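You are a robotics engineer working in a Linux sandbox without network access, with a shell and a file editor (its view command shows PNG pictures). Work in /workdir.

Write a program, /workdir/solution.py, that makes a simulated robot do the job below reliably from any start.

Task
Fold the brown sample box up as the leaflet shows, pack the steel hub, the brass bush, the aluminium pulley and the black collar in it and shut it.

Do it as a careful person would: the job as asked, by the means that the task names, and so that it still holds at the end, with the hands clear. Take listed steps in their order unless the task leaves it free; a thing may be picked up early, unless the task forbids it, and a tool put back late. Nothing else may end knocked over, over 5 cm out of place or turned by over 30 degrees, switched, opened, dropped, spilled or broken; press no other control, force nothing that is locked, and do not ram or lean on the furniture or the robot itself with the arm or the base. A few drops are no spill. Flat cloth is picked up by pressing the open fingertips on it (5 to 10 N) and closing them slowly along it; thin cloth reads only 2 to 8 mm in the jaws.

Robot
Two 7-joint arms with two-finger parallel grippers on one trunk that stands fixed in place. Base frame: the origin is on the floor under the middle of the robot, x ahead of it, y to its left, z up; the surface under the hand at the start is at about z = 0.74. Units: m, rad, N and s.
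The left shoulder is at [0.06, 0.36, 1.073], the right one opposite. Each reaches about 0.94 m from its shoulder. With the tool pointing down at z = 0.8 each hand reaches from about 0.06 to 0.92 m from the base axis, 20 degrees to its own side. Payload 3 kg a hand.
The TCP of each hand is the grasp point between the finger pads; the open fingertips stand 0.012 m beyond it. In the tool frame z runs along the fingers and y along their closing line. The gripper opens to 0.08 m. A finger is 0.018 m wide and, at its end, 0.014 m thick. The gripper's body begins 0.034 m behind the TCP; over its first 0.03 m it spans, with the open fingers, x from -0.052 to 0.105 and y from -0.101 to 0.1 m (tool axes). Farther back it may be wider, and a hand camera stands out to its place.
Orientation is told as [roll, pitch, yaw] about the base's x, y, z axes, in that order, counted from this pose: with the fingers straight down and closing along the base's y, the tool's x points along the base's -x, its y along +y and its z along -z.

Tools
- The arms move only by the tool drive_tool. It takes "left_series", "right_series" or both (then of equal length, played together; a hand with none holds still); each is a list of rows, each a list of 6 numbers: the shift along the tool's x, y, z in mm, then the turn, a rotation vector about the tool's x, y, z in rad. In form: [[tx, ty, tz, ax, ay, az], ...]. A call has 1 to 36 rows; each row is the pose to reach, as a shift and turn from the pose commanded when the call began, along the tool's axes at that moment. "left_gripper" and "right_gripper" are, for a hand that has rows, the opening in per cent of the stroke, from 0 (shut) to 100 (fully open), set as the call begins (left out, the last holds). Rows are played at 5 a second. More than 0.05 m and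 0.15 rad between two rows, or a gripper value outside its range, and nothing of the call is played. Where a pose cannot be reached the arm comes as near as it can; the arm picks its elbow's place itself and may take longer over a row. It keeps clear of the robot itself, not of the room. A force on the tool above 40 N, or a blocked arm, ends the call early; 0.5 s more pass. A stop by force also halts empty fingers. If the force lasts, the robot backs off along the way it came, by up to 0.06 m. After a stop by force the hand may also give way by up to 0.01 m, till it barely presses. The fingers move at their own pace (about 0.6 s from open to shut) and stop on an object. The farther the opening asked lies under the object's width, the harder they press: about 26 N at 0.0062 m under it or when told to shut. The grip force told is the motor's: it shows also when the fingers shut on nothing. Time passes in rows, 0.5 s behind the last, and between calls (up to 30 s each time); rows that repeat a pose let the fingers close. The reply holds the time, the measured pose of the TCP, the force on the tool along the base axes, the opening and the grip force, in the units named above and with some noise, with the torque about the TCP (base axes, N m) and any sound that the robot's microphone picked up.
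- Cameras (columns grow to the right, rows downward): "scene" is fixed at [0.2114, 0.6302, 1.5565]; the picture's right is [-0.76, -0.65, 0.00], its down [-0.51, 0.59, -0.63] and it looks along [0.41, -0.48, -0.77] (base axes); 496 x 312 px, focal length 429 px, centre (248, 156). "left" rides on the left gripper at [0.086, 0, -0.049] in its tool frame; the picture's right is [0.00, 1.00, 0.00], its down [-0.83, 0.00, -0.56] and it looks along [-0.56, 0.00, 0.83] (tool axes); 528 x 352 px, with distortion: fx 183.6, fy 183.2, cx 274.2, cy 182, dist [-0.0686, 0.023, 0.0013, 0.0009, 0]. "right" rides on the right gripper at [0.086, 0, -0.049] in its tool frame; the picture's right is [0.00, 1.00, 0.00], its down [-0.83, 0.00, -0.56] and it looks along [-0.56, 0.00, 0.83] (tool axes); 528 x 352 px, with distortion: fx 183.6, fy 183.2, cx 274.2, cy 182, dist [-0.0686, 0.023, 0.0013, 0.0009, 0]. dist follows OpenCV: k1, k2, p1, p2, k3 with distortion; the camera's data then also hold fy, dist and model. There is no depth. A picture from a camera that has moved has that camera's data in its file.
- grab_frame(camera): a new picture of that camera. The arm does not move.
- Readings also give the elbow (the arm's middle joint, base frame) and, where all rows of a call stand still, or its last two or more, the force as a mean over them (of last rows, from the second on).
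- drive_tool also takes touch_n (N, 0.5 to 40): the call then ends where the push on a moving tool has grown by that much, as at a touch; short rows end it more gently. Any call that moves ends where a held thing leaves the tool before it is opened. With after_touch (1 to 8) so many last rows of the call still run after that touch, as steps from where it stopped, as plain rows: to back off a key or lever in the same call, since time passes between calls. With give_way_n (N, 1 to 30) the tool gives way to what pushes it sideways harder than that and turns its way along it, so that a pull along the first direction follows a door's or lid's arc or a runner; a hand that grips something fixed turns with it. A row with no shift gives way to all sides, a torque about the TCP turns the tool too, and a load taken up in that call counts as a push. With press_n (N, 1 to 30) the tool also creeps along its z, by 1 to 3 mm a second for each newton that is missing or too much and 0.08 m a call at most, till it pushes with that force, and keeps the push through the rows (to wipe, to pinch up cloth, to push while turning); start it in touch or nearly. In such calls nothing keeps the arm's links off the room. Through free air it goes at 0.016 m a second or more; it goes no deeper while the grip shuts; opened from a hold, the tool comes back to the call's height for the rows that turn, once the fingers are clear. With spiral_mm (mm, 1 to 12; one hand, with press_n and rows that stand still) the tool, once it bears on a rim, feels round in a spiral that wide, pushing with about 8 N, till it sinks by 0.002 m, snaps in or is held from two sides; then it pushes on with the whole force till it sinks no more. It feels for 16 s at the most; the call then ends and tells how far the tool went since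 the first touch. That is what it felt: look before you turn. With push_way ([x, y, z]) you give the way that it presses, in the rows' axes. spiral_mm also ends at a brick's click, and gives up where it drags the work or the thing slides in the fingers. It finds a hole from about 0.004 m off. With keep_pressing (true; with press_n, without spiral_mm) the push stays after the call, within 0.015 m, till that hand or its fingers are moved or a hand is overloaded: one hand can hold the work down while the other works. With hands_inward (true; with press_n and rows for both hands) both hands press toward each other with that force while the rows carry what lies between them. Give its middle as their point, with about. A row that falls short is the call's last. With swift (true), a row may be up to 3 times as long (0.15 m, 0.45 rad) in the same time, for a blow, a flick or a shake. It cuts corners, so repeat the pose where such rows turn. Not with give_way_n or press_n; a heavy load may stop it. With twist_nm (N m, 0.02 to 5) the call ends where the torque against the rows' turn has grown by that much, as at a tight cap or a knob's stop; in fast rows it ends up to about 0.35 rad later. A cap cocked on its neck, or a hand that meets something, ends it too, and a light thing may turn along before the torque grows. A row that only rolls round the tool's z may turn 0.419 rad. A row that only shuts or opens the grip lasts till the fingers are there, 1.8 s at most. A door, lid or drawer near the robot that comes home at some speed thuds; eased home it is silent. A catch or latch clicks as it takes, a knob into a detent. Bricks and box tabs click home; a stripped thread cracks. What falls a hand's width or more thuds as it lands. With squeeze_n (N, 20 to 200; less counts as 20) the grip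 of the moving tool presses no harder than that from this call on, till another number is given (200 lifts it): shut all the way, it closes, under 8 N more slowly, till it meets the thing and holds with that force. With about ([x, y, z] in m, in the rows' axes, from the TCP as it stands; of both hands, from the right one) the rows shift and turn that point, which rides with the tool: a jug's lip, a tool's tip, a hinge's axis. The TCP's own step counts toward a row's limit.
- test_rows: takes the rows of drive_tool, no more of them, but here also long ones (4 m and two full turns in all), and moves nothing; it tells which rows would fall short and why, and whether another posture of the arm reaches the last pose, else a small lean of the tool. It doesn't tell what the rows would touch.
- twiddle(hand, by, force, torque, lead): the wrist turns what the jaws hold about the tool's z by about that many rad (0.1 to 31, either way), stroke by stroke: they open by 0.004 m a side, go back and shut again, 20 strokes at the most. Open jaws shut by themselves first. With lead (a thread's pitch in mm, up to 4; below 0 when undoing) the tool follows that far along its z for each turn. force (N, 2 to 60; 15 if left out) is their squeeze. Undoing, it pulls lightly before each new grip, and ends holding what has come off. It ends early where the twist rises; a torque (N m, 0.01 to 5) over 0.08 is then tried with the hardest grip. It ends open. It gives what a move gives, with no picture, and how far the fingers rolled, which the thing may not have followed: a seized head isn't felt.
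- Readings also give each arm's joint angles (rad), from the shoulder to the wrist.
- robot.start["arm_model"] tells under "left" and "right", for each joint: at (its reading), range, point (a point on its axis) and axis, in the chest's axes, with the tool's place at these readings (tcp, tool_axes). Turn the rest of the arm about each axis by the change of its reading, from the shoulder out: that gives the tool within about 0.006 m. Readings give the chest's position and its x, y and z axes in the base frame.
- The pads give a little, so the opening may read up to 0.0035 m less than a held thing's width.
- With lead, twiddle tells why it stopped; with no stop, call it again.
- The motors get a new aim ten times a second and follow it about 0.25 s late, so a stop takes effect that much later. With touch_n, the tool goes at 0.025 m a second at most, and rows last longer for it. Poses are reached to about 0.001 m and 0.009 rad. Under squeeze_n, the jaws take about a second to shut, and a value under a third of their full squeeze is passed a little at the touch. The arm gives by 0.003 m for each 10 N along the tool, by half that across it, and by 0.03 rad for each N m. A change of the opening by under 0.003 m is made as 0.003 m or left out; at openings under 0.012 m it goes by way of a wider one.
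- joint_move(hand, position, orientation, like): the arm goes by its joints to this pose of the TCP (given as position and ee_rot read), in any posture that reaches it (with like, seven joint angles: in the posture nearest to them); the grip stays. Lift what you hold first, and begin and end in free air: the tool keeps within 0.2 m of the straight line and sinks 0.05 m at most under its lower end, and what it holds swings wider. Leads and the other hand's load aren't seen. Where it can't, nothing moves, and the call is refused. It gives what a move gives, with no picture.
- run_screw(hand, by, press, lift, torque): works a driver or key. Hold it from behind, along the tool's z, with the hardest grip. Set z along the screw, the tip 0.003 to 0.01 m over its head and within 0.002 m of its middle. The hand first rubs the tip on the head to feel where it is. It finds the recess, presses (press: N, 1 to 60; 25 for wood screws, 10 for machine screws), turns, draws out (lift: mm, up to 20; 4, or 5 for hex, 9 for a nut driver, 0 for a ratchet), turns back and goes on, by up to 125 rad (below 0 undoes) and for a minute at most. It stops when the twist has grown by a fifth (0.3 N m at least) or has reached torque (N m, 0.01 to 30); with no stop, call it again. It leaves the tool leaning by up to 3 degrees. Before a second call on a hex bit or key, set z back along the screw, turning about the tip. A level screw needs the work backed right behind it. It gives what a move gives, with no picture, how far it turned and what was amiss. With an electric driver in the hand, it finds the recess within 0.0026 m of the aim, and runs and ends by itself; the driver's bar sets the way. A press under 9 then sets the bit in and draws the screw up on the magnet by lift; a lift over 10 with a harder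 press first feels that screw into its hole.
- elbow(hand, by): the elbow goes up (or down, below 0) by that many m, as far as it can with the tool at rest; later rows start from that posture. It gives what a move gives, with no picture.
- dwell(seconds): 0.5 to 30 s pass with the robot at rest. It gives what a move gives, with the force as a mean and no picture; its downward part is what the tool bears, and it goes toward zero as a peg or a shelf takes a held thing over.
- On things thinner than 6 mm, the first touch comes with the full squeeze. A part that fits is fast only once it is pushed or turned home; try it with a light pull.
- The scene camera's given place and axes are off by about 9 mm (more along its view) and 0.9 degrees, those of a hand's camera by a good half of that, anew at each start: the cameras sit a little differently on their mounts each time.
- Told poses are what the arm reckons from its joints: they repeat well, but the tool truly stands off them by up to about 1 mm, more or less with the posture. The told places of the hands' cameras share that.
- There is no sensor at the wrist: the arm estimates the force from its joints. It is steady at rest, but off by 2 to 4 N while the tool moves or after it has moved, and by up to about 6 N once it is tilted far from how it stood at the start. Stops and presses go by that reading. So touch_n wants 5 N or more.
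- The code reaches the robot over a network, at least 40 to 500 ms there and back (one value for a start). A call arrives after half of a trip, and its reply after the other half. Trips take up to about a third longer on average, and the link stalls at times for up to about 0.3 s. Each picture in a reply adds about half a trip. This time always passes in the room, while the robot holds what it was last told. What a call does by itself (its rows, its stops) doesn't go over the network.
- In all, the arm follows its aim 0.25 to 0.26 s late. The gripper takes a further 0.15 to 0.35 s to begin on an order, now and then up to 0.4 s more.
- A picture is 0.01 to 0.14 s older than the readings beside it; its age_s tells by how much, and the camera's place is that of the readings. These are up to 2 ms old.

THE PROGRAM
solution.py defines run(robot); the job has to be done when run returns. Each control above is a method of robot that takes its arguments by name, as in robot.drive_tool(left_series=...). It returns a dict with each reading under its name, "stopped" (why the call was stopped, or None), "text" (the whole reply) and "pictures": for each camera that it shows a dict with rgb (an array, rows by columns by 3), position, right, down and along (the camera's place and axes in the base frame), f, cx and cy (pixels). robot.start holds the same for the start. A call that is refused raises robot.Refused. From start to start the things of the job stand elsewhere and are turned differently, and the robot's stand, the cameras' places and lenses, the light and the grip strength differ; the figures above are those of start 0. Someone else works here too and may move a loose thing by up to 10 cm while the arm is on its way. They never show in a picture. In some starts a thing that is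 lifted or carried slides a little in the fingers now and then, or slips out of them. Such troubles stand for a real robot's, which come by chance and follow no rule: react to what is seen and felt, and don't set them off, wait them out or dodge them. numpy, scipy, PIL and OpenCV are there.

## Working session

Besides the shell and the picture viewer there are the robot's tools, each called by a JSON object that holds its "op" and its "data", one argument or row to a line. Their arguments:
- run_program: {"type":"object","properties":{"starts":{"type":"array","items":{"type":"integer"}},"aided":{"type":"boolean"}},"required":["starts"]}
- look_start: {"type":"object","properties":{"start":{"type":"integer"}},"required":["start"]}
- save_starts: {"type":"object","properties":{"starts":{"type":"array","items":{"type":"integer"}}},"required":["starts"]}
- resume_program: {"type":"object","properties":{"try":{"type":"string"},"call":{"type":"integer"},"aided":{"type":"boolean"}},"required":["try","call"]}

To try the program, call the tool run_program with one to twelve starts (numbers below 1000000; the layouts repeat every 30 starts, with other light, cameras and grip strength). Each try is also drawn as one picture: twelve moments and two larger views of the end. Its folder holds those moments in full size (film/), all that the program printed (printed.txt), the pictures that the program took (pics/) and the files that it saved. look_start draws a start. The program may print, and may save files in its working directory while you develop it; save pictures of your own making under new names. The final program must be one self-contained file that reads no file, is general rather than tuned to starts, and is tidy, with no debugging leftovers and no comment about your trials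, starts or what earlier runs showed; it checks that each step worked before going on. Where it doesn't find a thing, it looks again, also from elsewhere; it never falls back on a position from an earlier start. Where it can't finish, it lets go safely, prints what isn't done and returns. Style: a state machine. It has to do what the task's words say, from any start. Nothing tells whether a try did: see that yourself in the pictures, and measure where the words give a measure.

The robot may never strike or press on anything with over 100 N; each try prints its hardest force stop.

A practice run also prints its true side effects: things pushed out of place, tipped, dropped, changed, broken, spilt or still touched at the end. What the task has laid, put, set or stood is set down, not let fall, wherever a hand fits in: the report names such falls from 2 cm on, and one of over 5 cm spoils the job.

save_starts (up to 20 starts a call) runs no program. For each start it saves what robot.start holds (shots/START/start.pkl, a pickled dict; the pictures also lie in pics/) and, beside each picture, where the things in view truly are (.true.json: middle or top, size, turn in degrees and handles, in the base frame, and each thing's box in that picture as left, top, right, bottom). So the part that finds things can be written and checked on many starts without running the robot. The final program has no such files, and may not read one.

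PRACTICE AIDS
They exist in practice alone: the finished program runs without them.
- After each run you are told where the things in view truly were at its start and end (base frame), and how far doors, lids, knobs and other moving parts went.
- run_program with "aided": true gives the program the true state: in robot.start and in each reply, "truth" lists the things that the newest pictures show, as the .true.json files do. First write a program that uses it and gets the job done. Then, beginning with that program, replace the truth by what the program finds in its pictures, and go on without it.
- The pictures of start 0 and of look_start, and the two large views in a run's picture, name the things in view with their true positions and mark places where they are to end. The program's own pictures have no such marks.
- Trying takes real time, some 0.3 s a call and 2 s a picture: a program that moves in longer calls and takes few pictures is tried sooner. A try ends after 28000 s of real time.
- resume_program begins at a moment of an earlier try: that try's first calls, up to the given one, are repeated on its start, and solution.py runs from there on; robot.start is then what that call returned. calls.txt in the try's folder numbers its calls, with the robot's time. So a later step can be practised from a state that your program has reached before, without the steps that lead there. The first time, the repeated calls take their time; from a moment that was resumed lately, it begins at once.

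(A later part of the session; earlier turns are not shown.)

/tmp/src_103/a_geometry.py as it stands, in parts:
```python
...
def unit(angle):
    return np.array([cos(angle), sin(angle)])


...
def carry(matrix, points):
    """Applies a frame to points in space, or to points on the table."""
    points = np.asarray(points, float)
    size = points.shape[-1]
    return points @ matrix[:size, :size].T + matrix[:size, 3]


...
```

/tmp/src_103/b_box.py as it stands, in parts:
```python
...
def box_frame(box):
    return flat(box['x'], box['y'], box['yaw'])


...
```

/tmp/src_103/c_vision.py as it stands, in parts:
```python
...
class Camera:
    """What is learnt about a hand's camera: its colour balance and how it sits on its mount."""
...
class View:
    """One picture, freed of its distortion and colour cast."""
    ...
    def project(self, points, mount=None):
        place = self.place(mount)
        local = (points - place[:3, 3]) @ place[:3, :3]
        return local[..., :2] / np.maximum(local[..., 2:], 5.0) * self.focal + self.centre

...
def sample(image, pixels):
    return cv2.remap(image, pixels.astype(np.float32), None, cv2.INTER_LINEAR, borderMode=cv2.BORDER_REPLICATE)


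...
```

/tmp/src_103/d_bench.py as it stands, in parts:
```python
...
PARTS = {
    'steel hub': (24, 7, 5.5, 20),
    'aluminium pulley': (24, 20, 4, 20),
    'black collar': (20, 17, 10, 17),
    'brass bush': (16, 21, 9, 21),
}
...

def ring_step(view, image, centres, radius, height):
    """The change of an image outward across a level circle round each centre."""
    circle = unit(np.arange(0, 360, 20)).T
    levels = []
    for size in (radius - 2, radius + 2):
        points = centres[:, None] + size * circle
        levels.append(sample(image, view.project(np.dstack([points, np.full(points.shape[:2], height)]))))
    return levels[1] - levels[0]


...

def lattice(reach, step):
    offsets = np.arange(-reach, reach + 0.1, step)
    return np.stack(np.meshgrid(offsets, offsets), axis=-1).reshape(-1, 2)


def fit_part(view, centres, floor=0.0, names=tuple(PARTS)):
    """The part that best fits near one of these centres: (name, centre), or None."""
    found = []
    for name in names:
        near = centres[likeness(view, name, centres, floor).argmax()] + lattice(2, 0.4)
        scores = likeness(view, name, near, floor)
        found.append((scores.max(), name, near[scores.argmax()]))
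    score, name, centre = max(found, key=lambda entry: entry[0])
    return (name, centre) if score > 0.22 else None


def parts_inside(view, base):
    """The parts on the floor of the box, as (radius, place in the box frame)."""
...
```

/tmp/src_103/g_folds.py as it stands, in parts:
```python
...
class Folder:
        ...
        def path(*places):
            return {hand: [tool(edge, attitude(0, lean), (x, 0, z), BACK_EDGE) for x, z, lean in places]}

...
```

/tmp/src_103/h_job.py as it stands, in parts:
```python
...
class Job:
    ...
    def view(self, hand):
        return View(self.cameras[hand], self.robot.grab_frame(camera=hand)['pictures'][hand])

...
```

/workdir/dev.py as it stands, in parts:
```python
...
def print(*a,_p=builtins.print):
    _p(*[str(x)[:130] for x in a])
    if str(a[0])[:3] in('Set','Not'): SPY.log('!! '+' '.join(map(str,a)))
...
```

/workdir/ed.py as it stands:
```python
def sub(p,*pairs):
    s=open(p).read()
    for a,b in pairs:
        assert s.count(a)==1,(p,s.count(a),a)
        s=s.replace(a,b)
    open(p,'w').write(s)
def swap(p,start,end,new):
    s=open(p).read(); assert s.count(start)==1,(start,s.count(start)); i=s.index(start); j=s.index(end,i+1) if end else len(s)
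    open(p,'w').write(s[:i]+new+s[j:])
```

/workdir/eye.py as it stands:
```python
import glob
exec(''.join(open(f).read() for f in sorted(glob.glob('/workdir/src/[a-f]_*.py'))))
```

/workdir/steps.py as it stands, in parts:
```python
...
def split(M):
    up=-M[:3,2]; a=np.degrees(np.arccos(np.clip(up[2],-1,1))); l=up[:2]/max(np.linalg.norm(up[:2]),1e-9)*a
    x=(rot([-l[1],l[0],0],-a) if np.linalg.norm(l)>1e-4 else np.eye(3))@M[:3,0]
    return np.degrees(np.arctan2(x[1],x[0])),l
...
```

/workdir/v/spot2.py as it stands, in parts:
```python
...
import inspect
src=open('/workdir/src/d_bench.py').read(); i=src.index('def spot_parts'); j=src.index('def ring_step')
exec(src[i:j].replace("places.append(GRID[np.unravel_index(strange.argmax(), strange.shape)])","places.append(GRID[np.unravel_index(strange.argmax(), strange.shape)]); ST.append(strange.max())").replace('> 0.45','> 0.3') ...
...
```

```bash
cd /workdir; cat src/g_folds.py
```

```text
# ---------------------------------------------------------------- folding

class Folder:
    """The hand motions that fold the card. `base` is always the box frame.

    A crease springs back by about two fifths, so it is bent far beyond its place and held there.
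    """

    SETTING_TIME = 10

    def __init__(self, arms):
        self.arms = arms
        self.level = dict.fromkeys(HANDS, 0.6)   # the height at which each hand last felt the table

    def hold_down(self, hand, base, place, azimuth, lean=0.0, newtons=22, width=56):
        """Keeps the card from sliding, with two fingertips that hover over it."""
        def pose_at(height):
            return self.holder(base, place, azimuth, lean, height)

        self.arms.fly({hand: pose_at(30)}, jaws={hand: width})
        self.arms.press(hand, pose_at, CARD + self.level[hand], newtons)

    @staticmethod
    def holder(base, place, azimuth, lean, height):
        return tool(base, attitude(azimuth, *lean * unit(azimuth)), (*place, height), CAMERA_EDGE if lean else TIP)

    @staticmethod
    def fingers(edge, span, first, second, lean):
        """Puts the backs of the two fingertips at (outward, height) from a crease, leaning outward."""
        (x1, z1), (x2, z2) = first, second
        rotation = spin(Z, np.degrees((x2 - x1) / span)) @ spin(X, np.degrees((z1 - z2) / span)) @ attitude(0, lean)
        return tool(edge, rotation, ((x1 + x2) / 2, 0, (z1 + z2) / 2 + 0.31 * max(lean, 0)), BACK_EDGE)

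    def feel_edge(self, hand, edge, length, width, newtons, lead):
        """Slides the first finger along the table against the card's edge.

        Gives the aim that bears on the edge with that force, as (distance from the crease, height of the table).
        """
        arms, span = self.arms, width + 20

        def height():
            return carry(arms.pose(hand), BACK_EDGE)[2]

        def hover(z):
            return self.fingers(edge, span, (length + 5, z), (length + 5 + lead, z), -2)

        def slide(x, z):
            arms.move({hand: self.fingers(edge, span, (x, z - 0.7), (x + lead, z + 0.8), -2)}, CREEP)

        arms.fly({hand: hover(30)}, jaws={hand: width})
        arms.move({hand: hover(self.level[hand] + 3.5)}, WARY)
        arms.move({hand: hover(self.level[hand] - 2.5)}, CREEP)
        level = self.level[hand] = height()
        slide(length + 5, level)
        x = length - 1
        for _ in range(7):
            slide(x, level)
            level -= np.clip(height() - self.level[hand] - 1.2, 0, 1)      # pushing makes the hand ride up
            lacking = newtons - edge[:3, 0] @ arms.force(hand)
            if lacking < 1:
                return x, level
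            x -= min(2, lacking / 1.5)
        raise Setback('the edge of the card was not felt')

    def lift_edge(self, hand, edge, length, width=32):
        """Raises a flat panel: the fingers take turns to rub its edge upward, then swing it up."""
        lead = 5
        x, level = self.feel_edge(hand, edge, length, width, 14, lead)
        low, high = level + 1.5, level + 5

        def at(first, second, lean):
            return self.fingers(edge, width + 20, first, second, lean)

        def first_lifts(x, lean):
            return [at((x, high), (x + lead, low), lean), at((x, high), (x, low), lean),
                    at((x + lead, high), (x, low), lean)]

        def second_lifts(x, lean):
            return [at((x + lead, low), (x, high), lean), at((x, low), (x, high), lean),
                    at((x, low), (x + lead, high), lean)]

        def swung(x, angle):
            dx, dz = length * (unit(angle) - (cos(12), 10 / length))
            return at((x + lead + dx, high + dz), (x + dx, low + dz), 5)

        self.arms.move({hand: first_lifts(x - 0.3, -2) + second_lifts(x - 1.2, 5) + first_lifts(x - 2, 5)}, CREEP, 0.85)
        self.arms.move({hand: [swung(x - 1.5, angle) for angle in np.linspace(np.degrees(10 / length), 50, 12)]}, 1.5)
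        self.arms.move({hand: [at((length + 12, z), (length + 12, z), 0) for z in (15, 45)]}, BRISK)

    def fold_panel(self, worker, edge, length, angle, top, base, *hold):
        """One hand holds the card down while the other raises a panel and, given a `top`, creases it."""
        holder = OTHER[worker]
        # The worker hovers as near as it will come, so that the holding arm makes room while it can still move.
        for height, outward in ((100, 20), (65, -12)):
            self.arms.fly({holder: self.holder(base, *hold, height),
                           worker: tool(edge, attitude(0), (length + outward, 0, height))})
        self.hold_down(holder, base, *hold)
        if angle < 12:
            self.lift_edge(worker, edge, length)
        if top:
            self.crease(worker, edge, length, np.clip(angle, 15, 55), top)
        self.arms.rise(100, step=BRISK)

    def crease(self, hand, edge, length, start, top):
        """Bends a raised panel from `start` to `top` degrees, first by its edge and then by its face."""
        def path(*places):
            return {hand: [tool(edge, attitude(0, lean), (x, 0, z), BACK_EDGE) for x, z, lean in places]}

        def on_edge(angle, squeeze):
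            return length * cos(angle) + 1.5 * sin(angle) - squeeze, max(4, length * sin(angle) - 10), 0

        def on_face(angle):
            radius, over = 8 + 0.515 * length, max(angle - 90, 0)
            return (radius * cos(angle) + 1.5 * sin(angle) - 2,
                    1.5 + radius * sin(angle) - 1.5 * cos(angle) - over / 30, np.clip(over / 2, 15, 20))

        arms, outside = self.arms, on_edge(start - 5, -8)
        arms.move(path((outside[0], 60, 0)), BRISK, jaws={hand: 32})
        arms.move(path(outside, on_edge(start, -3)), WARY)
        arms.move(path(*(on_edge(angle, 4) for angle in np.linspace(start, 60, 6))), 1.0)
        arms.move(path(on_face(80), *map(on_face, np.linspace(90, top, 7))), SLOW)
        arms.wait(self.SETTING_TIME)
        arms.move(path(*map(on_face, np.linspace(top, 80, 6)), (length - 10, 32, 0), (length - 5, 90, 0)), WARY)

    def set_sides(self, edges):
        """Nudges the sides to a slight outward lean, at which the ears prop the fold of the front wall."""
        def poses(*places):
            return {hand: [tool(edge, attitude(0, 8), (x, 0, z), BACK_EDGE) for x, z in places]
                    for hand, edge in edges.items()}

        self.arms.fly({hand: path[0] for hand, path in poses((24, 80)).items()}, jaws=dict.fromkeys(edges, 70))
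        self.arms.move(poses((24, 38), (16, 38)), WARY)
        self.arms.move(poses((5.2, 38)), 1.5, rest=2)
        self.arms.move(poses((24, 38), (24, 90)), WARY)

    def turn_ears(self, base, end, ears, top):
        """Swings the ears at the front (end -1) or back (end 1) inward; `ears` holds (sign, angle of its side)."""
        worker = 'right' if end < 0 else 'left'
        held_at = (0, 160 if end < 0 else -115)

        def pushing(sign, side, angle, height=11.0, gap=0.0):
            along, outward = unit(angle + 90) * (sign, end), unit(angle) * (sign, end)
            lean = np.interp(angle, (40, 90), (14, 2))
            crease = np.array([sign * (HALF_X + 9.5 * cos(side) / sin(side)), end * EAR_Y])
            return tool(base, attitude(bearing(outward), *lean * outward),
                        (*(crease + 40 * along + (1.5 + gap) * outward), height + 0.16 * lean), BACK_EDGE)

        self.arms.fly({OTHER[worker]: self.holder(base, held_at, -90 * end, 0, 100),
                       worker: pushing(*ears[0], 0, 90, 20)}, jaws={worker: 0})
        self.hold_down(OTHER[worker], base, held_at, -90 * end, newtons=16, width=STROKE)
        for ear in ears:
            self.arms.fly({worker: pushing(*ear, 0, 70, 20)})
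            self.arms.move({worker: [pushing(*ear, 0, gap=20), pushing(*ear, 0, gap=8)]}, WARY)
            self.arms.move({worker: [pushing(*ear, angle) for angle in np.linspace(0, top, 34)]}, 4.0)
            self.arms.wait(self.SETTING_TIME)
            self.arms.move({worker: [pushing(*ear, angle) for angle in np.linspace(top, 70, 10)]
                            + [pushing(*ear, 70, 70)]}, BRISK)
        self.arms.rise(100, step=BRISK)

    @staticmethod
    def on_inner_wall(front, top, inner, along):
        """A point on the outer face of the inner wall, as (distance before the box's middle, height)."""
        slope = front + top + inner
        return ((HALF_Y, CARD / 2) + WALL * unit(front) + WALL_TOP * unit(front + top)
                + along * unit(slope) + CARD / 2 * unit(slope - 90))

    def raise_front(self, base, box):
        """Lifts the front wall by the edge of the inner wall and gives its creases a first bend."""
        arms, edge, length = self.arms, base @ flat(0, 0, -90), 179.5

        def at(*places):
            return [tool(edge, attitude(0), (x, 0, z), BACK_EDGE) for x, z in places]

        def both(first, second):
            return self.fingers(edge, 100, first, second, -2)

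        def on_edge(angle):
            x, z = self.on_inner_wall(angle, 0.46 * angle, 0.46 * angle, INNER) + (squeeze, 0)
            z, lead = low + max(0, z - 4), 4 * max(0, 1 - angle / 25)
            return (x + lead, z + lead), (x, z)

        arms.fly({'left': self.holder(base, (0, 160), 90, 0, 100), 'right': at((195, 100))[0]}, jaws={'right': STROKE})
        self.hold_down('left', base, (0, 160), 90, newtons=18, width=STROKE)
        if box['front'] + box['top'] < 20:
            x, level = self.feel_edge('right', edge, length, STROKE, 8, 4)
            squeeze, low = x - length, level - 0.7
            arms.move({'right': [both((x + first, low + 4), (x + second, low))
                                 for first, second in ((0, 4), (0, 0), (4, 0))]}, CREEP)
            arms.move({'right': [both(*on_edge(angle)) for angle in np.linspace(1.5, 32, 16)]}, 3.0)
            # The fingers take turns to step down, so that the edge cannot slip from under them.
            x, z = on_edge(32)[1]
            steps = [(x, z), (x + 5, z), (x + 5, z - 8), (x, z - 8)]
            arms.move({'right': [both(step, steps[0]) for step in steps] + [both(steps[-1], step) for step in steps]},
                      SLOW, 1.5)
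        else:
            x, z = self.on_inner_wall(box['front'], box['top'], 0, INNER)
            arms.move({'right': at((x + 15, max(z - 12, 4)), (x - 4, max(z - 12, 4)), (143, 60))}, 3.0)
        for place in ((118, 65), (95, 73)):
            arms.move({'right': at(place)}, 3.0)
            arms.wait(self.SETTING_TIME / 2)
        arms.move({'right': at((150, 73), (160, 100))}, 10.0)
        arms.rise(100, step=BRISK)

    @staticmethod
    def over_front(base, inner_finger, height, width):
        """The right hand across the front wall, its inner finger that far before the box's middle."""
        return tool(base, attitude(0, -4), (0, -inner_finger - width / 2, height))

    def roll_front(self, base, box):
        """Rolls the inner wall over the ears with one finger and clamps it against the front wall."""
        arms = self.arms

        def pushing(front, top, inner, back=0.0, up=0.0):
            slope = front + top + inner
            x, z = self.on_inner_wall(front, top, inner, 36)
            return self.over_front(base, x + 7 + 7 * sin(slope) * abs(sin(slope)) + back,
                                   z + 7 * abs(sin(slope) * cos(slope)) + up, 48)

        def astride(outer_finger, height, width):
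            return tool(base, attitude(0, -4, -25), (0, -outer_finger, height), (0, width / 2, 12))

        rest = box['front'] - 5, box['top'], box['inner']
        bent_over = sum(rest) > 115
        arms.fly({'left': self.holder(base, (0, 160), 90, 0, 100),
                  'right': astride(130, 100, 60) if bent_over else pushing(*rest, back=20, up=55)},
                 jaws={'right': 60 if bent_over else 48})
        self.hold_down('left', base, (0, 160), 90, newtons=18, width=STROKE)
        if bent_over:
            arms.move({'right': [astride(130, 36, 60), astride(80, 36, 60)]}, 4.0)
            arms.move({'right': astride(80, 38, 36)}, 3.0, jaws={'right': 36}, rest=2)
        else:
            arms.move({'right': pushing(*rest, back=15)}, WARY)
            arms.move({'right': [pushing(*angles) for angles in (rest, (62, 40, 3), (75, 48, 8), (88, 55, 12))]}, 4.0)
            arms.move({'right': [pushing(89, 65, 13), pushing(89, 75, 15)]}, SLOW)
            arms.move({'right': [self.over_front(base, 40, 45, 48), self.over_front(base, 40, 38, 48)]}, SLOW)
        arms.move({'right': self.over_front(base, 42, 38, 36)}, SLOW, 2.0, jaws={'right': 36}, rest=2)
        arms.move({'right': self.over_front(base, 42, 22, 36)}, SLOW)
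        for width in (28, 21, 16):
            arms.move({'right': self.over_front(base, 78.3 - width, 20, width)}, SLOW, jaws={'right': width}, rest=2)

    def press_front(self, base, latched=False):
        """The jaws guide the double wall without gripping it, while the palm presses its tabs home."""
        arms, clicks, level = self.arms, self.arms.clicks, self.level['right']

        def at(height, width, outward=0.0):
            return self.over_front(base, 78.3 - width + outward, level + height, width)

        def press_home(newtons):
            # The inner finger is kept bearing on the inner wall, which holds the tabs over their slots.
            height, outward, unloaded = 7.0, 2.0, arms.force('right')
            for _ in range(7):
                arms.move({'right': at(height, 10.0, outward)}, CREEP if height == 7 else 1.0, rest=1)
                _, across, load = base[:3, :3].T @ (arms.force('right') - unloaded)
                if arms.clicks > clicks and load > 12 or latched and load > newtons - 3:
                    return
                height -= np.clip((newtons - load) / 3.2, 0, 2.5)
                outward += np.clip((4 - across) / 3, -1.5, 1.5)

        width = 11.2
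        for attempt in range(10):
            arms.move({'right': at(13, 16)}, SLOW, jaws={'right': 16}, rest=2)
            arms.move({'right': at(12, 10)}, SLOW, jaws={'right': width}, rest=10)
            if arms.grip_force('right') > 7:
                width += 0.4
            elif arms.width('right') > 12.5:
                width -= 0.4
            else:
                press_home(min(23 + 2 * attempt, 31))
                if latched or arms.clicks > clicks:
                    break
        arms.move({'right': at(13, 10)}, SLOW, jaws={'right': 18}, rest=2)
        arms.rise(100, ['right'], WARY)
        arms.rise(100, step=BRISK)

    @staticmethod
    def on_lid(back, lid, along, off=CARD / 2):
        """A point outside the lid, as (y, height)."""
        return (HALF_Y, CARD / 2) + WALL * unit(back) + along * unit(back + lid) + off * unit(back + lid - 90)

    def raise_back(self, base):
        """Tips the tray to get a finger under the lid, and creases the back wall upright."""
        arms = self.arms

        def under(y, height):
            return tool(base, attitude(-90, 0, 40), (0, y, height), CAMERA_EDGE)

        def lifting(*angles):
            return [under(*self.on_lid(back, lid, 126)) for back, lid in angles]

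        pinch = tool(base, attitude(0), (0, -73.3, 12))
        tipped = base @ pivot(np.array([0, -78.0, 0]), X, 10) @ np.linalg.inv(base) @ frame(origin=(0, 0, 1)) @ pinch
        arms.fly({'right': frame(origin=(0, 0, 65)) @ pinch, 'left': under(320, 90)}, jaws={'right': 40, 'left': 0})
        arms.move({'right': pinch, 'left': under(312, 30)}, WARY)
        arms.grip('right', 0, squeeze_n=40)
        if not 6 < arms.width('right') < 13:
            raise Setback('the front wall was not gripped')
        arms.move({'right': tipped}, turn=1.2)
        arms.move({'left': [under(290, 17), under(254, 17)]}, WARY)
        arms.move({'right': pinch, 'left': under(254, 19)}, turn=1.2)
        arms.move({'left': lifting((3, 5), (10, 9), (20, 12), (35, 13), (50, 13), (65, 13), (80, 12), (90, 12))}, 8.0)
        arms.wait(self.SETTING_TIME)
        arms.move({'left': lifting((75, 5), (60, 0), (45, 0), (28, 0)) + [under(320, 110)]}, 15.0)
        arms.grip('right', 14.5)
        self.press_front(base, latched=True)

    def shut_lid(self, base, box):
        """Swings the lid over with the left hand and tucks its flap in with the right."""
        arms, width = self.arms, 60

        def fork(back, lid, along, gap=0.0):
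            """The forward finger of the left hand on the lid."""
            rotation, normal = attitude(180, 0, 40), np.array([0, *unit(back + lid - 90)])
            place = (0, *self.on_lid(back, lid, along)) + normal * (gap + 7 * abs(normal @ rotation[:, 1]))
            return tool(base, rotation, place, (0, -width / 2 - 7, 12))

        def astride(lid):
            """One finger of the left hand behind the back wall and the other on the lid."""
            behind = np.array([HALF_Y + 1.7, 38])
            front = min((self.on_lid(90, lid, along) for along in np.arange(30, 70, 0.1)),
                        key=lambda point: abs(np.linalg.norm(point - behind) - width))
            return tool(base, attitude(180, 0, 180 - bearing(front - behind) % 360), (0, *(front + behind) / 2))

        def finger(y, height, point=BACK_EDGE):
            return tool(base, attitude(-90, 0, -18), (0, y, height), point)

        def on_flap(lid, flap, off=CARD / 2):
            slope = 90 + lid + flap
            return finger(*(self.on_lid(90, lid, LID, 0) + 25 * unit(slope) + off * unit(slope - 90)))

        rest, bent = box['back'] - 5, max(box['lid'] - 5, 0)
        arms.fly({'left': tool(base, attitude(180), (0, 290, 200))}, jaws={'left': width})
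        arms.fly({'right': finger(-74, 80, CAMERA_EDGE), 'left': fork(rest, bent, 200, 60)}, jaws={'right': 56})
        arms.press('right', lambda height: finger(-74, height, CAMERA_EDGE), 52, 18)
        arms.fly({'left': fork(rest, bent, 126, 15)})
        swing = [(back, min(12, 3 + (back - rest) / 2), 126) for back in np.linspace(rest + 2, 80, 4)]
        arms.move({'left': [fork(back, max(lid, bent), along)
                            for back, lid, along in swing + [(90, 14, 124), (90, 32, 115)]]}, WARY)
        arms.move({'right': [finger(-74, 57, CAMERA_EDGE), finger(-150, 70, CAMERA_EDGE)]}, WARY)
        arms.move({'right': finger(-130, 110)}, jaws={'right': 0})
        arms.move({'left': [fork(90, max(lid, bent), along) for lid, along in ((42, 100), (52, 80), (59, 66))]}, 3.0)
        gives = dict.fromkeys(HANDS, np.zeros(3))
        arms.strain({'left': astride(60)}, gives)
        arms.move({'right': on_flap(60, box['flap'], 16)}, 10.0)
        arms.move({'right': on_flap(60, box['flap'])}, SLOW)
        for lid, flap in ((61, 80), (63, 95), (67, 102), (72, 103), (77, 103)):
            arms.strain({'left': astride(lid), 'right': on_flap(lid, flap)}, gives)
        arms.move({'right': finger(-95, 62)}, SLOW)
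        arms.move({'right': finger(-150, 90)}, BRISK)
        for lid in (83, 88):
            arms.strain({'left': astride(lid)}, gives)
        arms.wait(self.SETTING_TIME)
        arms.move({'left': tool(base, attitude(180, 0, 12), (0, 60, 75))}, SLOW)
        arms.rise(120)

    def level_lid(self, base):
        """Presses the front of the shut lid down until it is flush with the walls."""
        def above(height):
            return tool(base, attitude(-90), (0, -40, height))

        self.arms.fly({'right': above(110)}, jaws={'right': STROKE})
        self.arms.move({'right': above(70)}, WARY)
        self.arms.move({'right': above(self.level['right'] + WALL + CARD - 1)}, 1.0)
        self.arms.wait(self.SETTING_TIME)
        self.arms.move({'right': above(65)}, 1.0)
        self.arms.rise(120)
```

View /tmp/inbox.png

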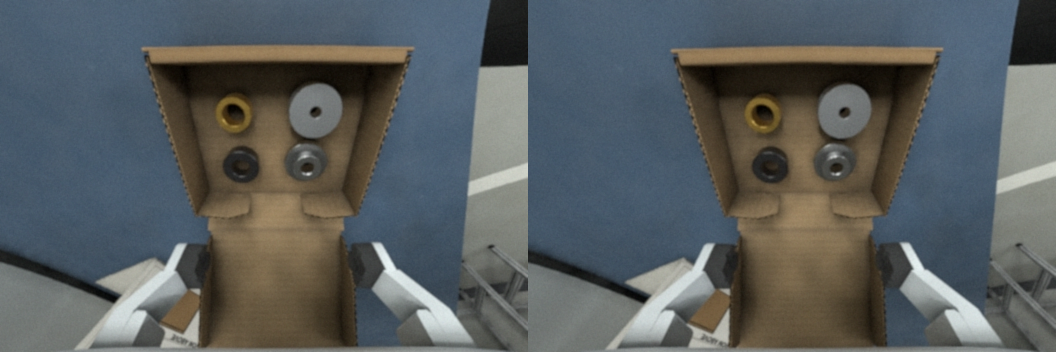

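```bash
cd /workdir; cat v/ontable.py; sed -n 1,60p src/c_vision.py; cat dev.py
```

```text
import sys,pickle,glob; sys.path.insert(0,'/workdir')
from eye import *
from collections import defaultdict
T=defaultdict(list); F=[]; W=[]
for f in sorted(glob.glob('/workdir/runs/099_*/rec.pkl')+glob.glob('/workdir/runs/10[01]_*/rec.pkl')):
    for r in pickle.load(open(f,'rb')):
        if r['kind']!='part' or r['floor']: continue
        c=Camera(); c.balance,c.mount=r['cams']['right']; v=View(c,r['pics'][0][1])
        C=r['place']+lattice(70,2.); P={k:q[:2] for k,q in r['parts'].items()}
        d=np.array([np.linalg.norm(C-q,axis=1) for q in P.values()]); S={n:likeness(v,n,C,0.) for n in PARTS}
        for n,q in P.items():
            if np.linalg.norm(q-r['place'])<36:
                near=np.linalg.norm(C-q,axis=1)<5; sc={m:S[m][near].max() for m in PARTS}; T[n].append(round(float(sc[n]),2))
                if max(sc,key=sc.get)!=n: W.append((f.split('/')[-2],r['n'],n,{m[:3]:round(float(s),2) for m,s in sc.items()}))
        F.append(round(float(max(S[n][d.min(0)>8].max() for n in PARTS)),2))
for n in T: print(n,sorted(T[n])[:14],len(T[n]))
print('false',sorted(F)[::-1][:25]); print(W)
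# ---------------------------------------------------------------- seeing the box

CARD_TINT, TABLE_TINT = 0.12, -0.05   # (red - blue) / (red + blue): over this card, under that table


class Camera:
    """What is learnt about a hand's camera: its colour balance and how it sits on its mount."""

    def __init__(self):
        self.balance = None
        self.mount = np.zeros(6)


class View:
    """One picture, freed of its distortion and colour cast."""

    def __init__(self, camera, picture):
        self.camera = camera
        self.told = frame(np.column_stack([picture[axis] for axis in ('right', 'down', 'along')]),
                          1000 * np.array(picture['position']) - TABLE_TOP)
        self.focal = np.array([picture['f'], picture['fy']])
        self.centre = np.array([picture['cx'], picture['cy']]) - 0.5
        lens = np.array([[self.focal[0], 0, self.centre[0]], [0, self.focal[1], self.centre[1]], [0, 0, 1]])
        rgb = cv2.undistort(picture['rgb'].astype(np.float32), lens, np.array(picture['dist'], float)) + 2
        if camera.balance is None:
            camera.balance = self.finger_colour(rgb)
        self.rgb = cv2.GaussianBlur(rgb / camera.balance, (0, 0), 0.6)
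        red, blue = self.rgb[..., 0], self.rgb[..., 2]
        self.tint = (red - blue) / (red + blue)
        self.shade = np.log(self.rgb.mean(axis=2))
        smooth = cv2.GaussianBlur(self.tint, (0, 0), 1.0)
        self.evidence = (smooth > CARD_TINT).astype(np.float32) - (smooth < TABLE_TINT)

    def finger_colour(self, rgb):
        """The colour of the grey links of the open fingers, which serves as white."""
        patches = []
        for side in (-1, 1):
            u, v = (self.centre + self.focal * (0.80 * side, 0.75)).astype(int)
            patches.append(rgb[v - 10:v + 10, u - 10:u + 10].reshape(-1, 3))
        pixels = np.concatenate(patches)
        return np.median(pixels / pixels.mean(axis=1, keepdims=True), axis=0).astype(np.float32)

    def place(self, mount=None):
        mount = self.camera.mount if mount is None else mount
        return self.told @ frame(Rotation.from_rotvec(mount[3:], degrees=True).as_matrix(), mount[:3])

    def project(self, points, mount=None):
        place = self.place(mount)
        local = (points - place[:3, 3]) @ place[:3, :3]
        return local[..., :2] / np.maximum(local[..., 2:], 5.0) * self.focal + self.centre

    def holds(self, pixels, border=0):
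        limit = np.array(self.tint.shape[::-1]) - 1 - border
        return ((pixels >= border) & (pixels <= limit)).all(axis=-1)


def sample(image, pixels):
    return cv2.remap(image, pixels.astype(np.float32), None, cv2.INTER_LINEAR, borderMode=cv2.BORDER_REPLICATE)




# ================================================================ dev
import pickle, os, sys, time, traceback
np.set_printoptions(precision=1, suppress=True, linewidth=220)
TN={'left side':'left side','right side':'right side','left front ear':'left front ear','right front ear':'right front ear','left back ear':'left back ear','right back ear':'right back ear','front wall':'front','wall top':'top','inner wall':'inner','back wall':'back','lid':'lid','left lid wing':'left wing','right lid wing':'right wing','lid flap':'flap'}
SN=dict(zip(TN.values(),'Ls Rs Lf Rf Lb Rb F Top In B Lid Lw Rw Fl'.split()))
PIV={'left side':(-86.5,0),'right side':(86.5,0),'back':(0,76.6),'front':(0,-76.6)}
class Spy:
    def __init__(s,robot):
        s.r=robot; s.start=robot.start; s.Refused=robot.Refused; s.n=0; s.true=new_box(0,0,0); s.parts={}; s.pics=[]; s.clock=0; s.trace=[]; s.eat(robot.start)
    def eat(s,r):
        s.clock=r.get('clock',s.clock)
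        th={t['name'].replace('brown sample box','').strip():t for t in r.get('truth',[])}
        for k,t in th.items():
            if k in TN: s.true[TN[k]]=t['now']
            if k in PARTS:
                p=np.array(t['centre'])*1000-TABLE_TOP
                if k in s.parts and np.linalg.norm(p-s.parts[k])>4: s.log(f"   {k} -> {p}")
                s.parts[k]=p
        if '' in th and 'lid' in th and 'back wall' not in th and 'pivot' in th['lid']:
            d=np.array(th['lid']['pivot'])*1000-np.array(th['']['centre'])*1000; s.true['back']=bearing((d[:2]@unit(th['']['yaw']+90)-78.3,d[2]))
        if '' in th:
            A=[(0,0)]; B=[th['']['centre'][:2]]
            for k,t in th.items():
                if k in TN and TN[k] in PIV and 'pivot' in t: A.append(PIV[TN[k]]); B.append(t['pivot'][:2])
            if abs(s.true['back'])<1 and abs(s.true['lid'])<1:
                for k,p in (('lid',(0,124.7)),('lid flap',(0,267.7))):
                    if k in th and 'pivot' in th[k]: A.append(p); B.append(th[k]['pivot'][:2])
            A=np.array(A,float); B=np.array(B)*1000; a=(A-A.mean(0))@[1,1j]; c=(B-B.mean(0))@[1,1j]
            y=np.degrees(np.angle((a.conj()*c).sum()+3000*np.exp(1j*np.radians(th['']['yaw'])))); o=B.mean(0)-carry(flat(0,0,y),A.mean(0))
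            s.true.update(x=o[0],y=o[1],yaw=y)
        return r
    def call(s,name,kw):
        r=s.eat(getattr(s.r,name)(**kw)); s.n+=1
        if name=='grab_frame': s.pics.append((kw['camera'],r['pictures'][kw['camera']]))
        else:
            fr=[f for f in traceback.extract_stack() if f.name not in('call','drive_tool','dwell','play','drive','move','<module>')][-2:]
            o=f"{s.n} t{s.clock:.0f} {'/'.join(f.name+':'+str(f.lineno) for f in fr)}"
            inv=np.linalg.inv(box_frame(s.true))
            for h in HANDS:
                P=inv@frame(Rotation.from_euler('xyz',r[h+'_ee_rot']).as_matrix()@DOWN,1000*np.array(r[h+'_position'])-TABLE_TOP)
                if h+'_series' in kw: o+=f" {h[0].upper()}({','.join(f'{v:.1f}' for v in carry(P,TIP))})F({','.join(f'{v:.0f}' for v in inv[:3,:3]@r[h+'_contact_force'])})w{1000*r[h+'_width']:.{int(0.002<r[h+'_width']<.017)}f}"+(f"g{r[h+'_finger_force']:.0f}" if 0.002<r[h+'_width']<.017 else '')
                if h+'_series' in kw or kw.get('hand')==h:
                    w=carry(frame(Rotation.from_euler('xyz',r[h+'_ee_rot']).as_matrix()@DOWN,1000*np.array(r[h+'_position'])),(0,0,-210))[:2]-SHOULDER[h]; sw=(1000*np.array(r[h+'_elbow'][:2])-SHOULDER[h])@unit(bearing(w)+90)
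                    if abs(sw)>60 and (fr[-1].name=='fly' or name=='elbow') or name=='elbow': o+=f" e{h[0]}{sw:.0f}j{r[h+'_joint angles'][0]:.1f},{r[h+'_joint angles'][2]:.1f}"
            ex=[l for l in r['text'].splitlines() if ('heard' in l or ':' not in l[:45]) and 'joints allow' not in l]
            if any('short by' in l for l in ex) or name=='joint_move': ex=[l[-90:] for l in ex]+[str(np.round(r[h+'_joint angles'],1)) for h in HANDS]
            s.log(o+' | '+s.angles(True)+' '+' '.join(ex)[:200]+(' STOP '+r['stopped'][:110] if r['stopped'] else ''))
        return r
    last={}
    def angles(s,changed=False):
        ks=[k for k in SN if (abs(s.true[k]-s.last.get(k,0))>0.8 if changed else abs(s.true[k])>1.5)]
        if changed: s.last.update({k:s.true[k] for k in ks})
        return ' '.join(f"{SN[k]}{s.true[k]:.0f}" for k in ks)
    def log(s,t):
        with open('trace.txt','a') as f: f.write(t+'\n')
    def drive_tool(s,**kw): return s.call('drive_tool',kw)
    def dwell(s,**kw): return s.call('dwell',kw)
    def grab_frame(s,**kw): return s.call('grab_frame',kw)
    def __getattr__(s,name): return lambda **kw: s.call(name,kw)
def say(t):
    SPY.log(f'# [{SPY.n}] '+t)
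    if t[:2] in('en',) or t[:2]=='==' and RESUME: print(f'[{SPY.n}] {t}')
_locate=locate; REC=[]
def locate(views,box,creases=()):
    t=time.time(); out,fit=_locate(views,box,creases); T=SPY.true
    REC.append(dict(kind='locate',n=SPY.n,pics=[v.raw for v in views],cams={h:(c.balance,c.mount) for h,c in JOB.cameras.items()},prior=dict(box),creases=creases,true=dict(T),parts=dict(SPY.parts)))
    if AIDED:
        e=np.linalg.inv(box_frame(T))@box_frame(out)
        say(f"look err({e[0,3]:.1f},{e[1,3]:.1f},{bearing(e[:,0]):.1f}) fit{fit:.2f} "+' '.join(f"{SN[k]}{T[k]:.0f}{out[k]-T[k]:+.0f}" for k in creases))
        if TRUE_ANGLES:
            out={**out,**{k:T[k] for k in CREASES}}
            if apart(e,TABLE)[0]>2.5 or fit<.5: out,fit=refine(views,{**out,**{k:T[k] for k in POSE}},POSE); fit=max(fit,.6)
    else: say(f"look ({out['x']:.0f},{out['y']:.0f},{out['yaw']:.1f}) fit{fit:.2f} "+' '.join(f"{SN[k]}{out[k]:.0f}" for k in creases))
    return out,fit
_fit_part=fit_part
def fit_part(view,centres,floor=0.0,*a):
    out=_fit_part(view,centres,floor,*a)
    if not floor or len(a[0])==4: REC.append(dict(kind='part',n=SPY.n,pics=[view.raw],cams={h:(c.balance,c.mount) for h,c in JOB.cameras.items()},place=centres.mean(0),floor=floor,true=dict(SPY.true),parts=dict(SPY.parts)))
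    say(f"part{' in box' if floor else ''} {out and out[0]} {out and (out[1]-SPY.parts.get(out[0],np.zeros(3))[:2])}"); return out
_spot=spot_parts
def spot_parts(views,box,bench):
    out=_spot(views,box,bench)
    say('spots '+' '.join(f"{min(np.linalg.norm(p-q[:2]) for q in SPY.parts.values()):.0f}" if SPY.parts else str(p) for p in out)); return out
class DevJob(Job):
    def view(self,hand):
        v=Job.view(self,hand); v.raw=SPY.pics.pop(); return v
    def calibrate(self):
        n=len(REC); vs=[]; old=self.view
        self.view=lambda h: (vs.append(old(h)),vs[-1])[1]
        try: Job.calibrate(self)
        finally: del self.view; REC.append(dict(kind='calib',n=SPY.n,pics=[v.raw for v in vs],true=dict(SPY.true),prior=dict(self.box),parts=dict(SPY.parts)))
        e=np.linalg.inv(box_frame(SPY.true))@self.base
        say(f"calib err({e[0,3]:.1f},{e[1,3]:.1f},{bearing(e[:,0]):.2f}) {[c.mount for c in self.cameras.values()]}".replace('array',''))
def wrap(name):
    def f(self):
        st=dict(box=self.box,bench=self.bench and vars(self.bench),places=list(self.places.values()),cams={h:(c.balance,c.mount) for h,c in self.cameras.items()},level=self.folder.level,state=name,true=SPY.true,parts=SPY.parts,aim=self.arms.aim,extra={k:v for k,v in vars(self).items() if k not in('robot','arms','folder','cameras','box','bench','places')})
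        pickle.dump(st,open(f'state_{SPY.n}.pkl','wb')); say(f"== {name} {SPY.angles()}"+(f" {np.array(st['places'],int).tolist()}" if name=='lay_blank' else ''))
        if name==STOP: return None
        return getattr(Job,name)(self)
    return f
for k in Job.STEPS: setattr(DevJob,k,wrap(k))
import builtins
def print(*a,_p=builtins.print):
    _p(*[str(x)[:130] for x in a])
    if str(a[0])[:3] in('Set','Not'): SPY.log('!! '+' '.join(map(str,a)))
def run(robot):
    global SPY,JOB,AIDED
    AIDED='truth' in robot.start; SPY=Spy(robot); JOB=DevJob(SPY); state='survey'
    if RESUME:
        st=pickle.load(open(f'/workdir/runs/{RESUME[0]}/state_{RESUME[1]}.pkl','rb')); SPY.n=RESUME[1]; AIDED=True
        JOB.box=st['box']; JOB.bench=Bench.__new__(Bench); vars(JOB.bench).update(st['bench']); JOB.places=dict(zip((EDGE_STAGE,TRAY_STAGE,WING_STAGE,LID_STAGE),st['places'])); vars(JOB).update(st['extra'])
        for h,(b,m) in st['cams'].items(): JOB.cameras[h].balance=b; JOB.cameras[h].mount=m
        JOB.folder.level=st['level']; state=st['state']; SPY.true=st['true']; SPY.parts=st['parts']; JOB.arms.aim=st['aim']
    if TRIES: Job.TRIES=TRIES
    try: JOB.run(state)
    finally:
        say('end '+SPY.angles()+f" clicks{JOB.arms.clicks} "+' '.join(str(carry(np.linalg.inv(box_frame(SPY.true)),p)) for p in SPY.parts.values())); pickle.dump(REC,open('rec.pkl','wb'))
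```

```bash
cd /workdir; cat > v/like2.py <<'E'
import sys,pickle,glob; sys.path.insert(0,'/workdir')
from eye import *
from collections import defaultdict
def parts_scores(view,name,centres,floor):
    radius, rim, bore, height = PARTS[name]
    sb=ring_step(view, view.shade, centres, bore, floor + height); tb=ring_step(view, view.tint, centres, bore, floor + height)
    sr=ring_step(view, view.shade, centres, radius, floor + rim); tr=ring_step(view, view.tint, centres, radius, floor + rim)
    dark=np.tanh(sb).mean(1); edge=np.tanh(abs(sr)+4*abs(tr)).mean(1)
    e=np.tanh(abs(sr)+4*abs(tr)); b=np.tanh(abs(sb)+4*abs(tb))
    out={'old':np.maximum(dark,0)*edge}
    signed=np.abs(np.tanh(sr).mean(1))+np.abs(np.tanh(4*tr).mean(1))
    out['rimsigned']=signed
    out['rim*bore']=np.minimum(signed,1)*b.mean(1)
    out['q']=np.sort(e,1)[:,:9].mean(1)*np.sort(b,1)[:,:12].mean(1)
    out['mix']=np.minimum(signed,1)*(np.maximum(dark,0)+b.mean(1))/2
    return out
R={f:defaultdict(lambda:defaultdict(list)) for f in (0,1)}; F={f:defaultdict(list) for f in (0,1)}; W=defaultdict(list); E=defaultdict(list)
for f in sorted(glob.glob('/workdir/runs/10[013]_*/rec.pkl')):
    seen=set()
    for r in pickle.load(open(f,'rb')):
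        if r['kind']!='part' or r['n'] in seen: continue
        seen.add(r['n']); c=Camera(); c.balance,c.mount=r['cams']['right']; v=View(c,r['pics'][0][1]); base=box_frame(r['true']); fl=int(r['floor']>0)
        P={k:q[:2] for k,q in r['parts'].items()}
        if fl:
            C=lattice(68,2.); C=carry(base,C[np.abs(C[:,1])<58]); Q={k:q for k,q in P.items() if (np.abs(carry(np.linalg.inv(base),q))<80).all()}
        else:
            C=r['place']+lattice(40,2.); Q={k:q for k,q in P.items() if np.linalg.norm(q-r['place'])<36}
        d=np.array([np.linalg.norm(C-q,axis=1) for q in P.values()]); S={n:parts_scores(v,n,C,r['floor']) for n in PARTS}
        for m in S['steel hub']:
            F[fl][m].append(round(float(max(S[n][m][d.min(0)>(30 if fl else 8)].max() for n in PARTS)),2))
            for n,q in Q.items():
                near=np.linalg.norm(C-q,axis=1)<12; sc={k:S[k][m][near].max() for k in PARTS}; R[fl][m][n].append(round(float(sc[n]),2))
                if not fl: E[m].append(np.linalg.norm(C[near][S[n][m][near].argmax()]-q))
                if max(sc,key=sc.get)!=n: W[m].append((fl,n[:3],max(sc,key=sc.get)[:3]))
for fl in (0,1):
    for m in R[fl]:
        print(fl,m,{n[:3]:sorted(x)[:3] for n,x in R[fl][m].items()},'false',sorted(F[fl][m])[::-1][:4])
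for m in E: print(m,W[m][:12],len(W[m]),np.round(np.sort(E[m])[-4:],1))
E
time python3 v/like2.py
```

```text
0 old {'ste': [0.29, 0.31, 0.32], 'alu': [0.41, 0.41, 0.42], 'bra': [0.67, 0.69, 0.72], 'bla': [0.31, 0.35, 0.37]} false [0.33, 0.27, 0.27, 0.26]
0 rimsigned {'ste': [0.68, 0.68, 0.69], 'alu': [0.62, 0.63, 0.67], 'bra': [0.97, 0.99, 1.01], 'bla': [0.43, 0.49, 0.5]} false [1.04, 1.03, 1.01, 0.99]
0 rim*bore {'ste': [0.38, 0.39, 0.41], 'alu': [0.41, 0.43, 0.45], 'bra': [0.85, 0.88, 0.89], 'bla': [0.42, 0.43, 0.46]} false [0.8, 0.74, 0.74, 0.74]
0 q {'ste': [0.26, 0.27, 0.28], 'alu': [0.33, 0.34, 0.34], 'bra': [0.7, 0.73, 0.74], 'bla': [0.38, 0.43, 0.46]} false [0.51, 0.5, 0.49, 0.47]
0 mix {'ste': [0.34, 0.35, 0.38], 'alu': [0.4, 0.41, 0.43], 'bra': [0.79, 0.81, 0.82], 'bla': [0.4, 0.42, 0.45]} false [0.44, 0.39, 0.37, 0.37]
1 old {'ste': [0.35, 0.35, 0.37], 'alu': [0.72, 0.74, 0.75], 'bla': [0.17, 0.18, 0.18], 'bra': [0.35, 0.36, 0.37]} false [0.23, 0.21, 0.19, 0.18]
1 rimsigned {'ste': [0.48, 0.49, 0.5], 'alu': [1.27, 1.3, 1.31], 'bla': [0.67, 0.73, 0.75], 'bra': [0.75, 0.8, 0.81]} false [0.82, 0.78, 0.72, 0.69]
1 rim*bore {'ste': [0.38, 0.39, 0.4], 'alu': [0.95, 0.95, 0.95], 'bla': [0.49, 0.51, 0.54], 'bra': [0.5, 0.51, 0.51]} false [0.36, 0.35, 0.29, 0.29]
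1 q {'ste': [0.41, 0.41, 0.43], 'alu': [0.73, 0.76, 0.76], 'bla': [0.4, 0.42, 0.42], 'bra': [0.36, 0.37, 0.37]} false [0.15, 0.13, 0.13, 0.11]
1 mix {'ste': [0.31, 0.32, 0.33], 'alu': [0.88, 0.88, 0.89], 'bla': [0.34, 0.35, 0.36], 'bra': [0.27, 0.27, 0.27]} false [0.22, 0.2, 0.19, 0.18]
old [(1, 'ste', 'alu'), (1, 'ste', 'alu')] 2 [3.  3.2 3.2 3.2]
rimsigned [(0, 'bla', 'bra'), (0, 'alu', 'bla'), (1, 'ste', 'bla'), (1, 'ste', 'bla'), (1, 'ste', 'bla'), (0, 'bla', 'ste')] 6 [3.6 4.1 4.5 6.7]
rim*bore [] 0 [2.6 3.2 3.2 3.6]
q [] 0 [2.8 2.8 3.  3.2]
mix [(1, 'bra', 'bla'), (1, 'bra', 'bla'), (1, 'bra', 'bla'), (1, 'bra', 'bla')] 4 [3.2 3.2 3.2 3.6]
real	0m13.821s
user	0m12.996s
sys	0m1.329s
```

```bash
cd /workdir; python3 - <<'E'
from ed import *
swap('src/d_bench.py','def ring_step(','def lattice(','''def ring_contrast(view, centres, radius, height):
    """How plainly an edge shows along a level circle round each centre, from its faintest place to its plainest."""
    circle = unit(np.arange(0, 360, 20)).T
    levels = []
    for size in (radius - 2, radius + 2):
        points = centres[:, None] + size * circle
        pixels = view.project(np.dstack([points, np.full(points.shape[:2], height)]))
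        levels.append(np.array([sample(view.shade, pixels), 4 * sample(view.tint, pixels)]))
    return np.sort(np.tanh(np.abs(levels[1] - levels[0]).sum(axis=0)), axis=1)


def likeness(view, name, centres, floor):
    """How well a rim and a bore, both visible all round each of these centres, show the named part."""
    radius, rim, bore, height = PARTS[name]
    return (ring_contrast(view, centres, radius, floor + rim)[:, :9].mean(axis=1)
            * ring_contrast(view, centres, bore, floor + height)[:, :12].mean(axis=1))


''')
sub('src/d_bench.py',('score > 0.22','score > 0.2'))
E
grep -n "def lattice" -B3 src/d_bench.py; cat > v/like3.py <<'E'
import sys,pickle,glob; sys.path.insert(0,'/workdir')
from eye import *
from collections import defaultdict
F=[];E=defaultdict(list);N=[]
for f in sorted(glob.glob('/workdir/runs/10[013]_*/rec.pkl')):
    seen=set()
    for r in pickle.load(open(f,'rb')):
        if r['kind']!='part' or r['n'] in seen: continue
        seen.add(r['n']); c=Camera(); c.balance,c.mount=r['cams']['right']; v=View(c,r['pics'][0][1]); base=box_frame(r['true'])
        P={k:q[:2] for k,q in r['parts'].items()}
        if r['floor']:
            n=sum((np.abs(carry(np.linalg.inv(base),q))<80).all() for q in P.values()); m=len(parts_inside(v,base))
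            if n!=m: N.append((f.split('/')[-2],r['n'],n,m))
        else:
            C=r['place']+lattice(80,2.); d=np.array([np.linalg.norm(C-q,axis=1) for q in P.values()]).min(0)
            F.append((round(float(max(likeness(v,n,C[d>40],0.).max() for n in PARTS)),2),f.split('/')[-2],r['n']))
            o=fit_part(v,r['place']+lattice(36,2))
            if o: E[o[0]].append(round(float(np.linalg.norm(o[1]-P[o[0]])),1))
            else: print('none',f,r['n'],min(np.linalg.norm(q-r['place']) for q in P.values()))
print(N); print(sorted(F)[::-1][:8]); print({k:(np.median(x),sorted(x)[-4:]) for k,x in E.items()})
E
python3 v/like3.py
```

```text
112-            * ring_contrast(view, centres, bore, floor + height)[:, :12].mean(axis=1))
113-
114-
115:def lattice(reach, step):
none /workdir/runs/101_start1/rec.pkl 70 98.29608334009126
none /workdir/runs/101_start1/rec.pkl 530 84.95881355103778
none /workdir/runs/101_start1/rec.pkl 536 84.95881355103778
none /workdir/runs/101_start1/rec.pkl 542 99.02019995940222
none /workdir/runs/101_start1/rec.pkl 548 228.39658491317246
none /workdir/runs/101_start1/rec.pkl 550 248.21224788474862
none /workdir/runs/101_start1/rec.pkl 558 243.92925203837942
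none /workdir/runs/101_start1/rec.pkl 560 256.8097350179665
none /workdir/runs/101_start1/rec.pkl 562 263.0684321616725
none /workdir/runs/101_start10/rec.pkl 656 80.04998438477162
none /workdir/runs/101_start10/rec.pkl 680 108.2266141020775
none /workdir/runs/101_start17/rec.pkl 39 56.200355870760525
none /workdir/runs/101_start6/rec.pkl 74 51.65500943761281
none /workdir/runs/103_start0/rec.pkl 682 69.06518659932803
none /workdir/runs/103_start21/rec.pkl 599 144.03124660989366
none /workdir/runs/103_start25/rec.pkl 707 87.56003654636274
none /workdir/runs/103_start29/rec.pkl 74 88.55280910281303
[]
[(0.09, '103_start21', 599), (0.08, '103_start1', 548), (0.08, '101_start1', 558), (0.08, '101_start1', 550), (0.07, '103_start28', 568), (0.07, '103_start28', 551), (0.07, '101_start1', 562), (0.07, '101_start1', 560)]
{'steel hub': (np.float64(0.8), [1.5, 1.6, 1.9, 2.1]), 'aluminium pulley': (np.float64(1.1), [1.8, 1.8, 2.2, 2.2]), 'brass bush': (np.float64(1.0), [1.6, 1.6, 2.0, 2.0]), 'black collar': (np.float64(1.3), [2.0, 2.0, 2.3, 2.3])}
```

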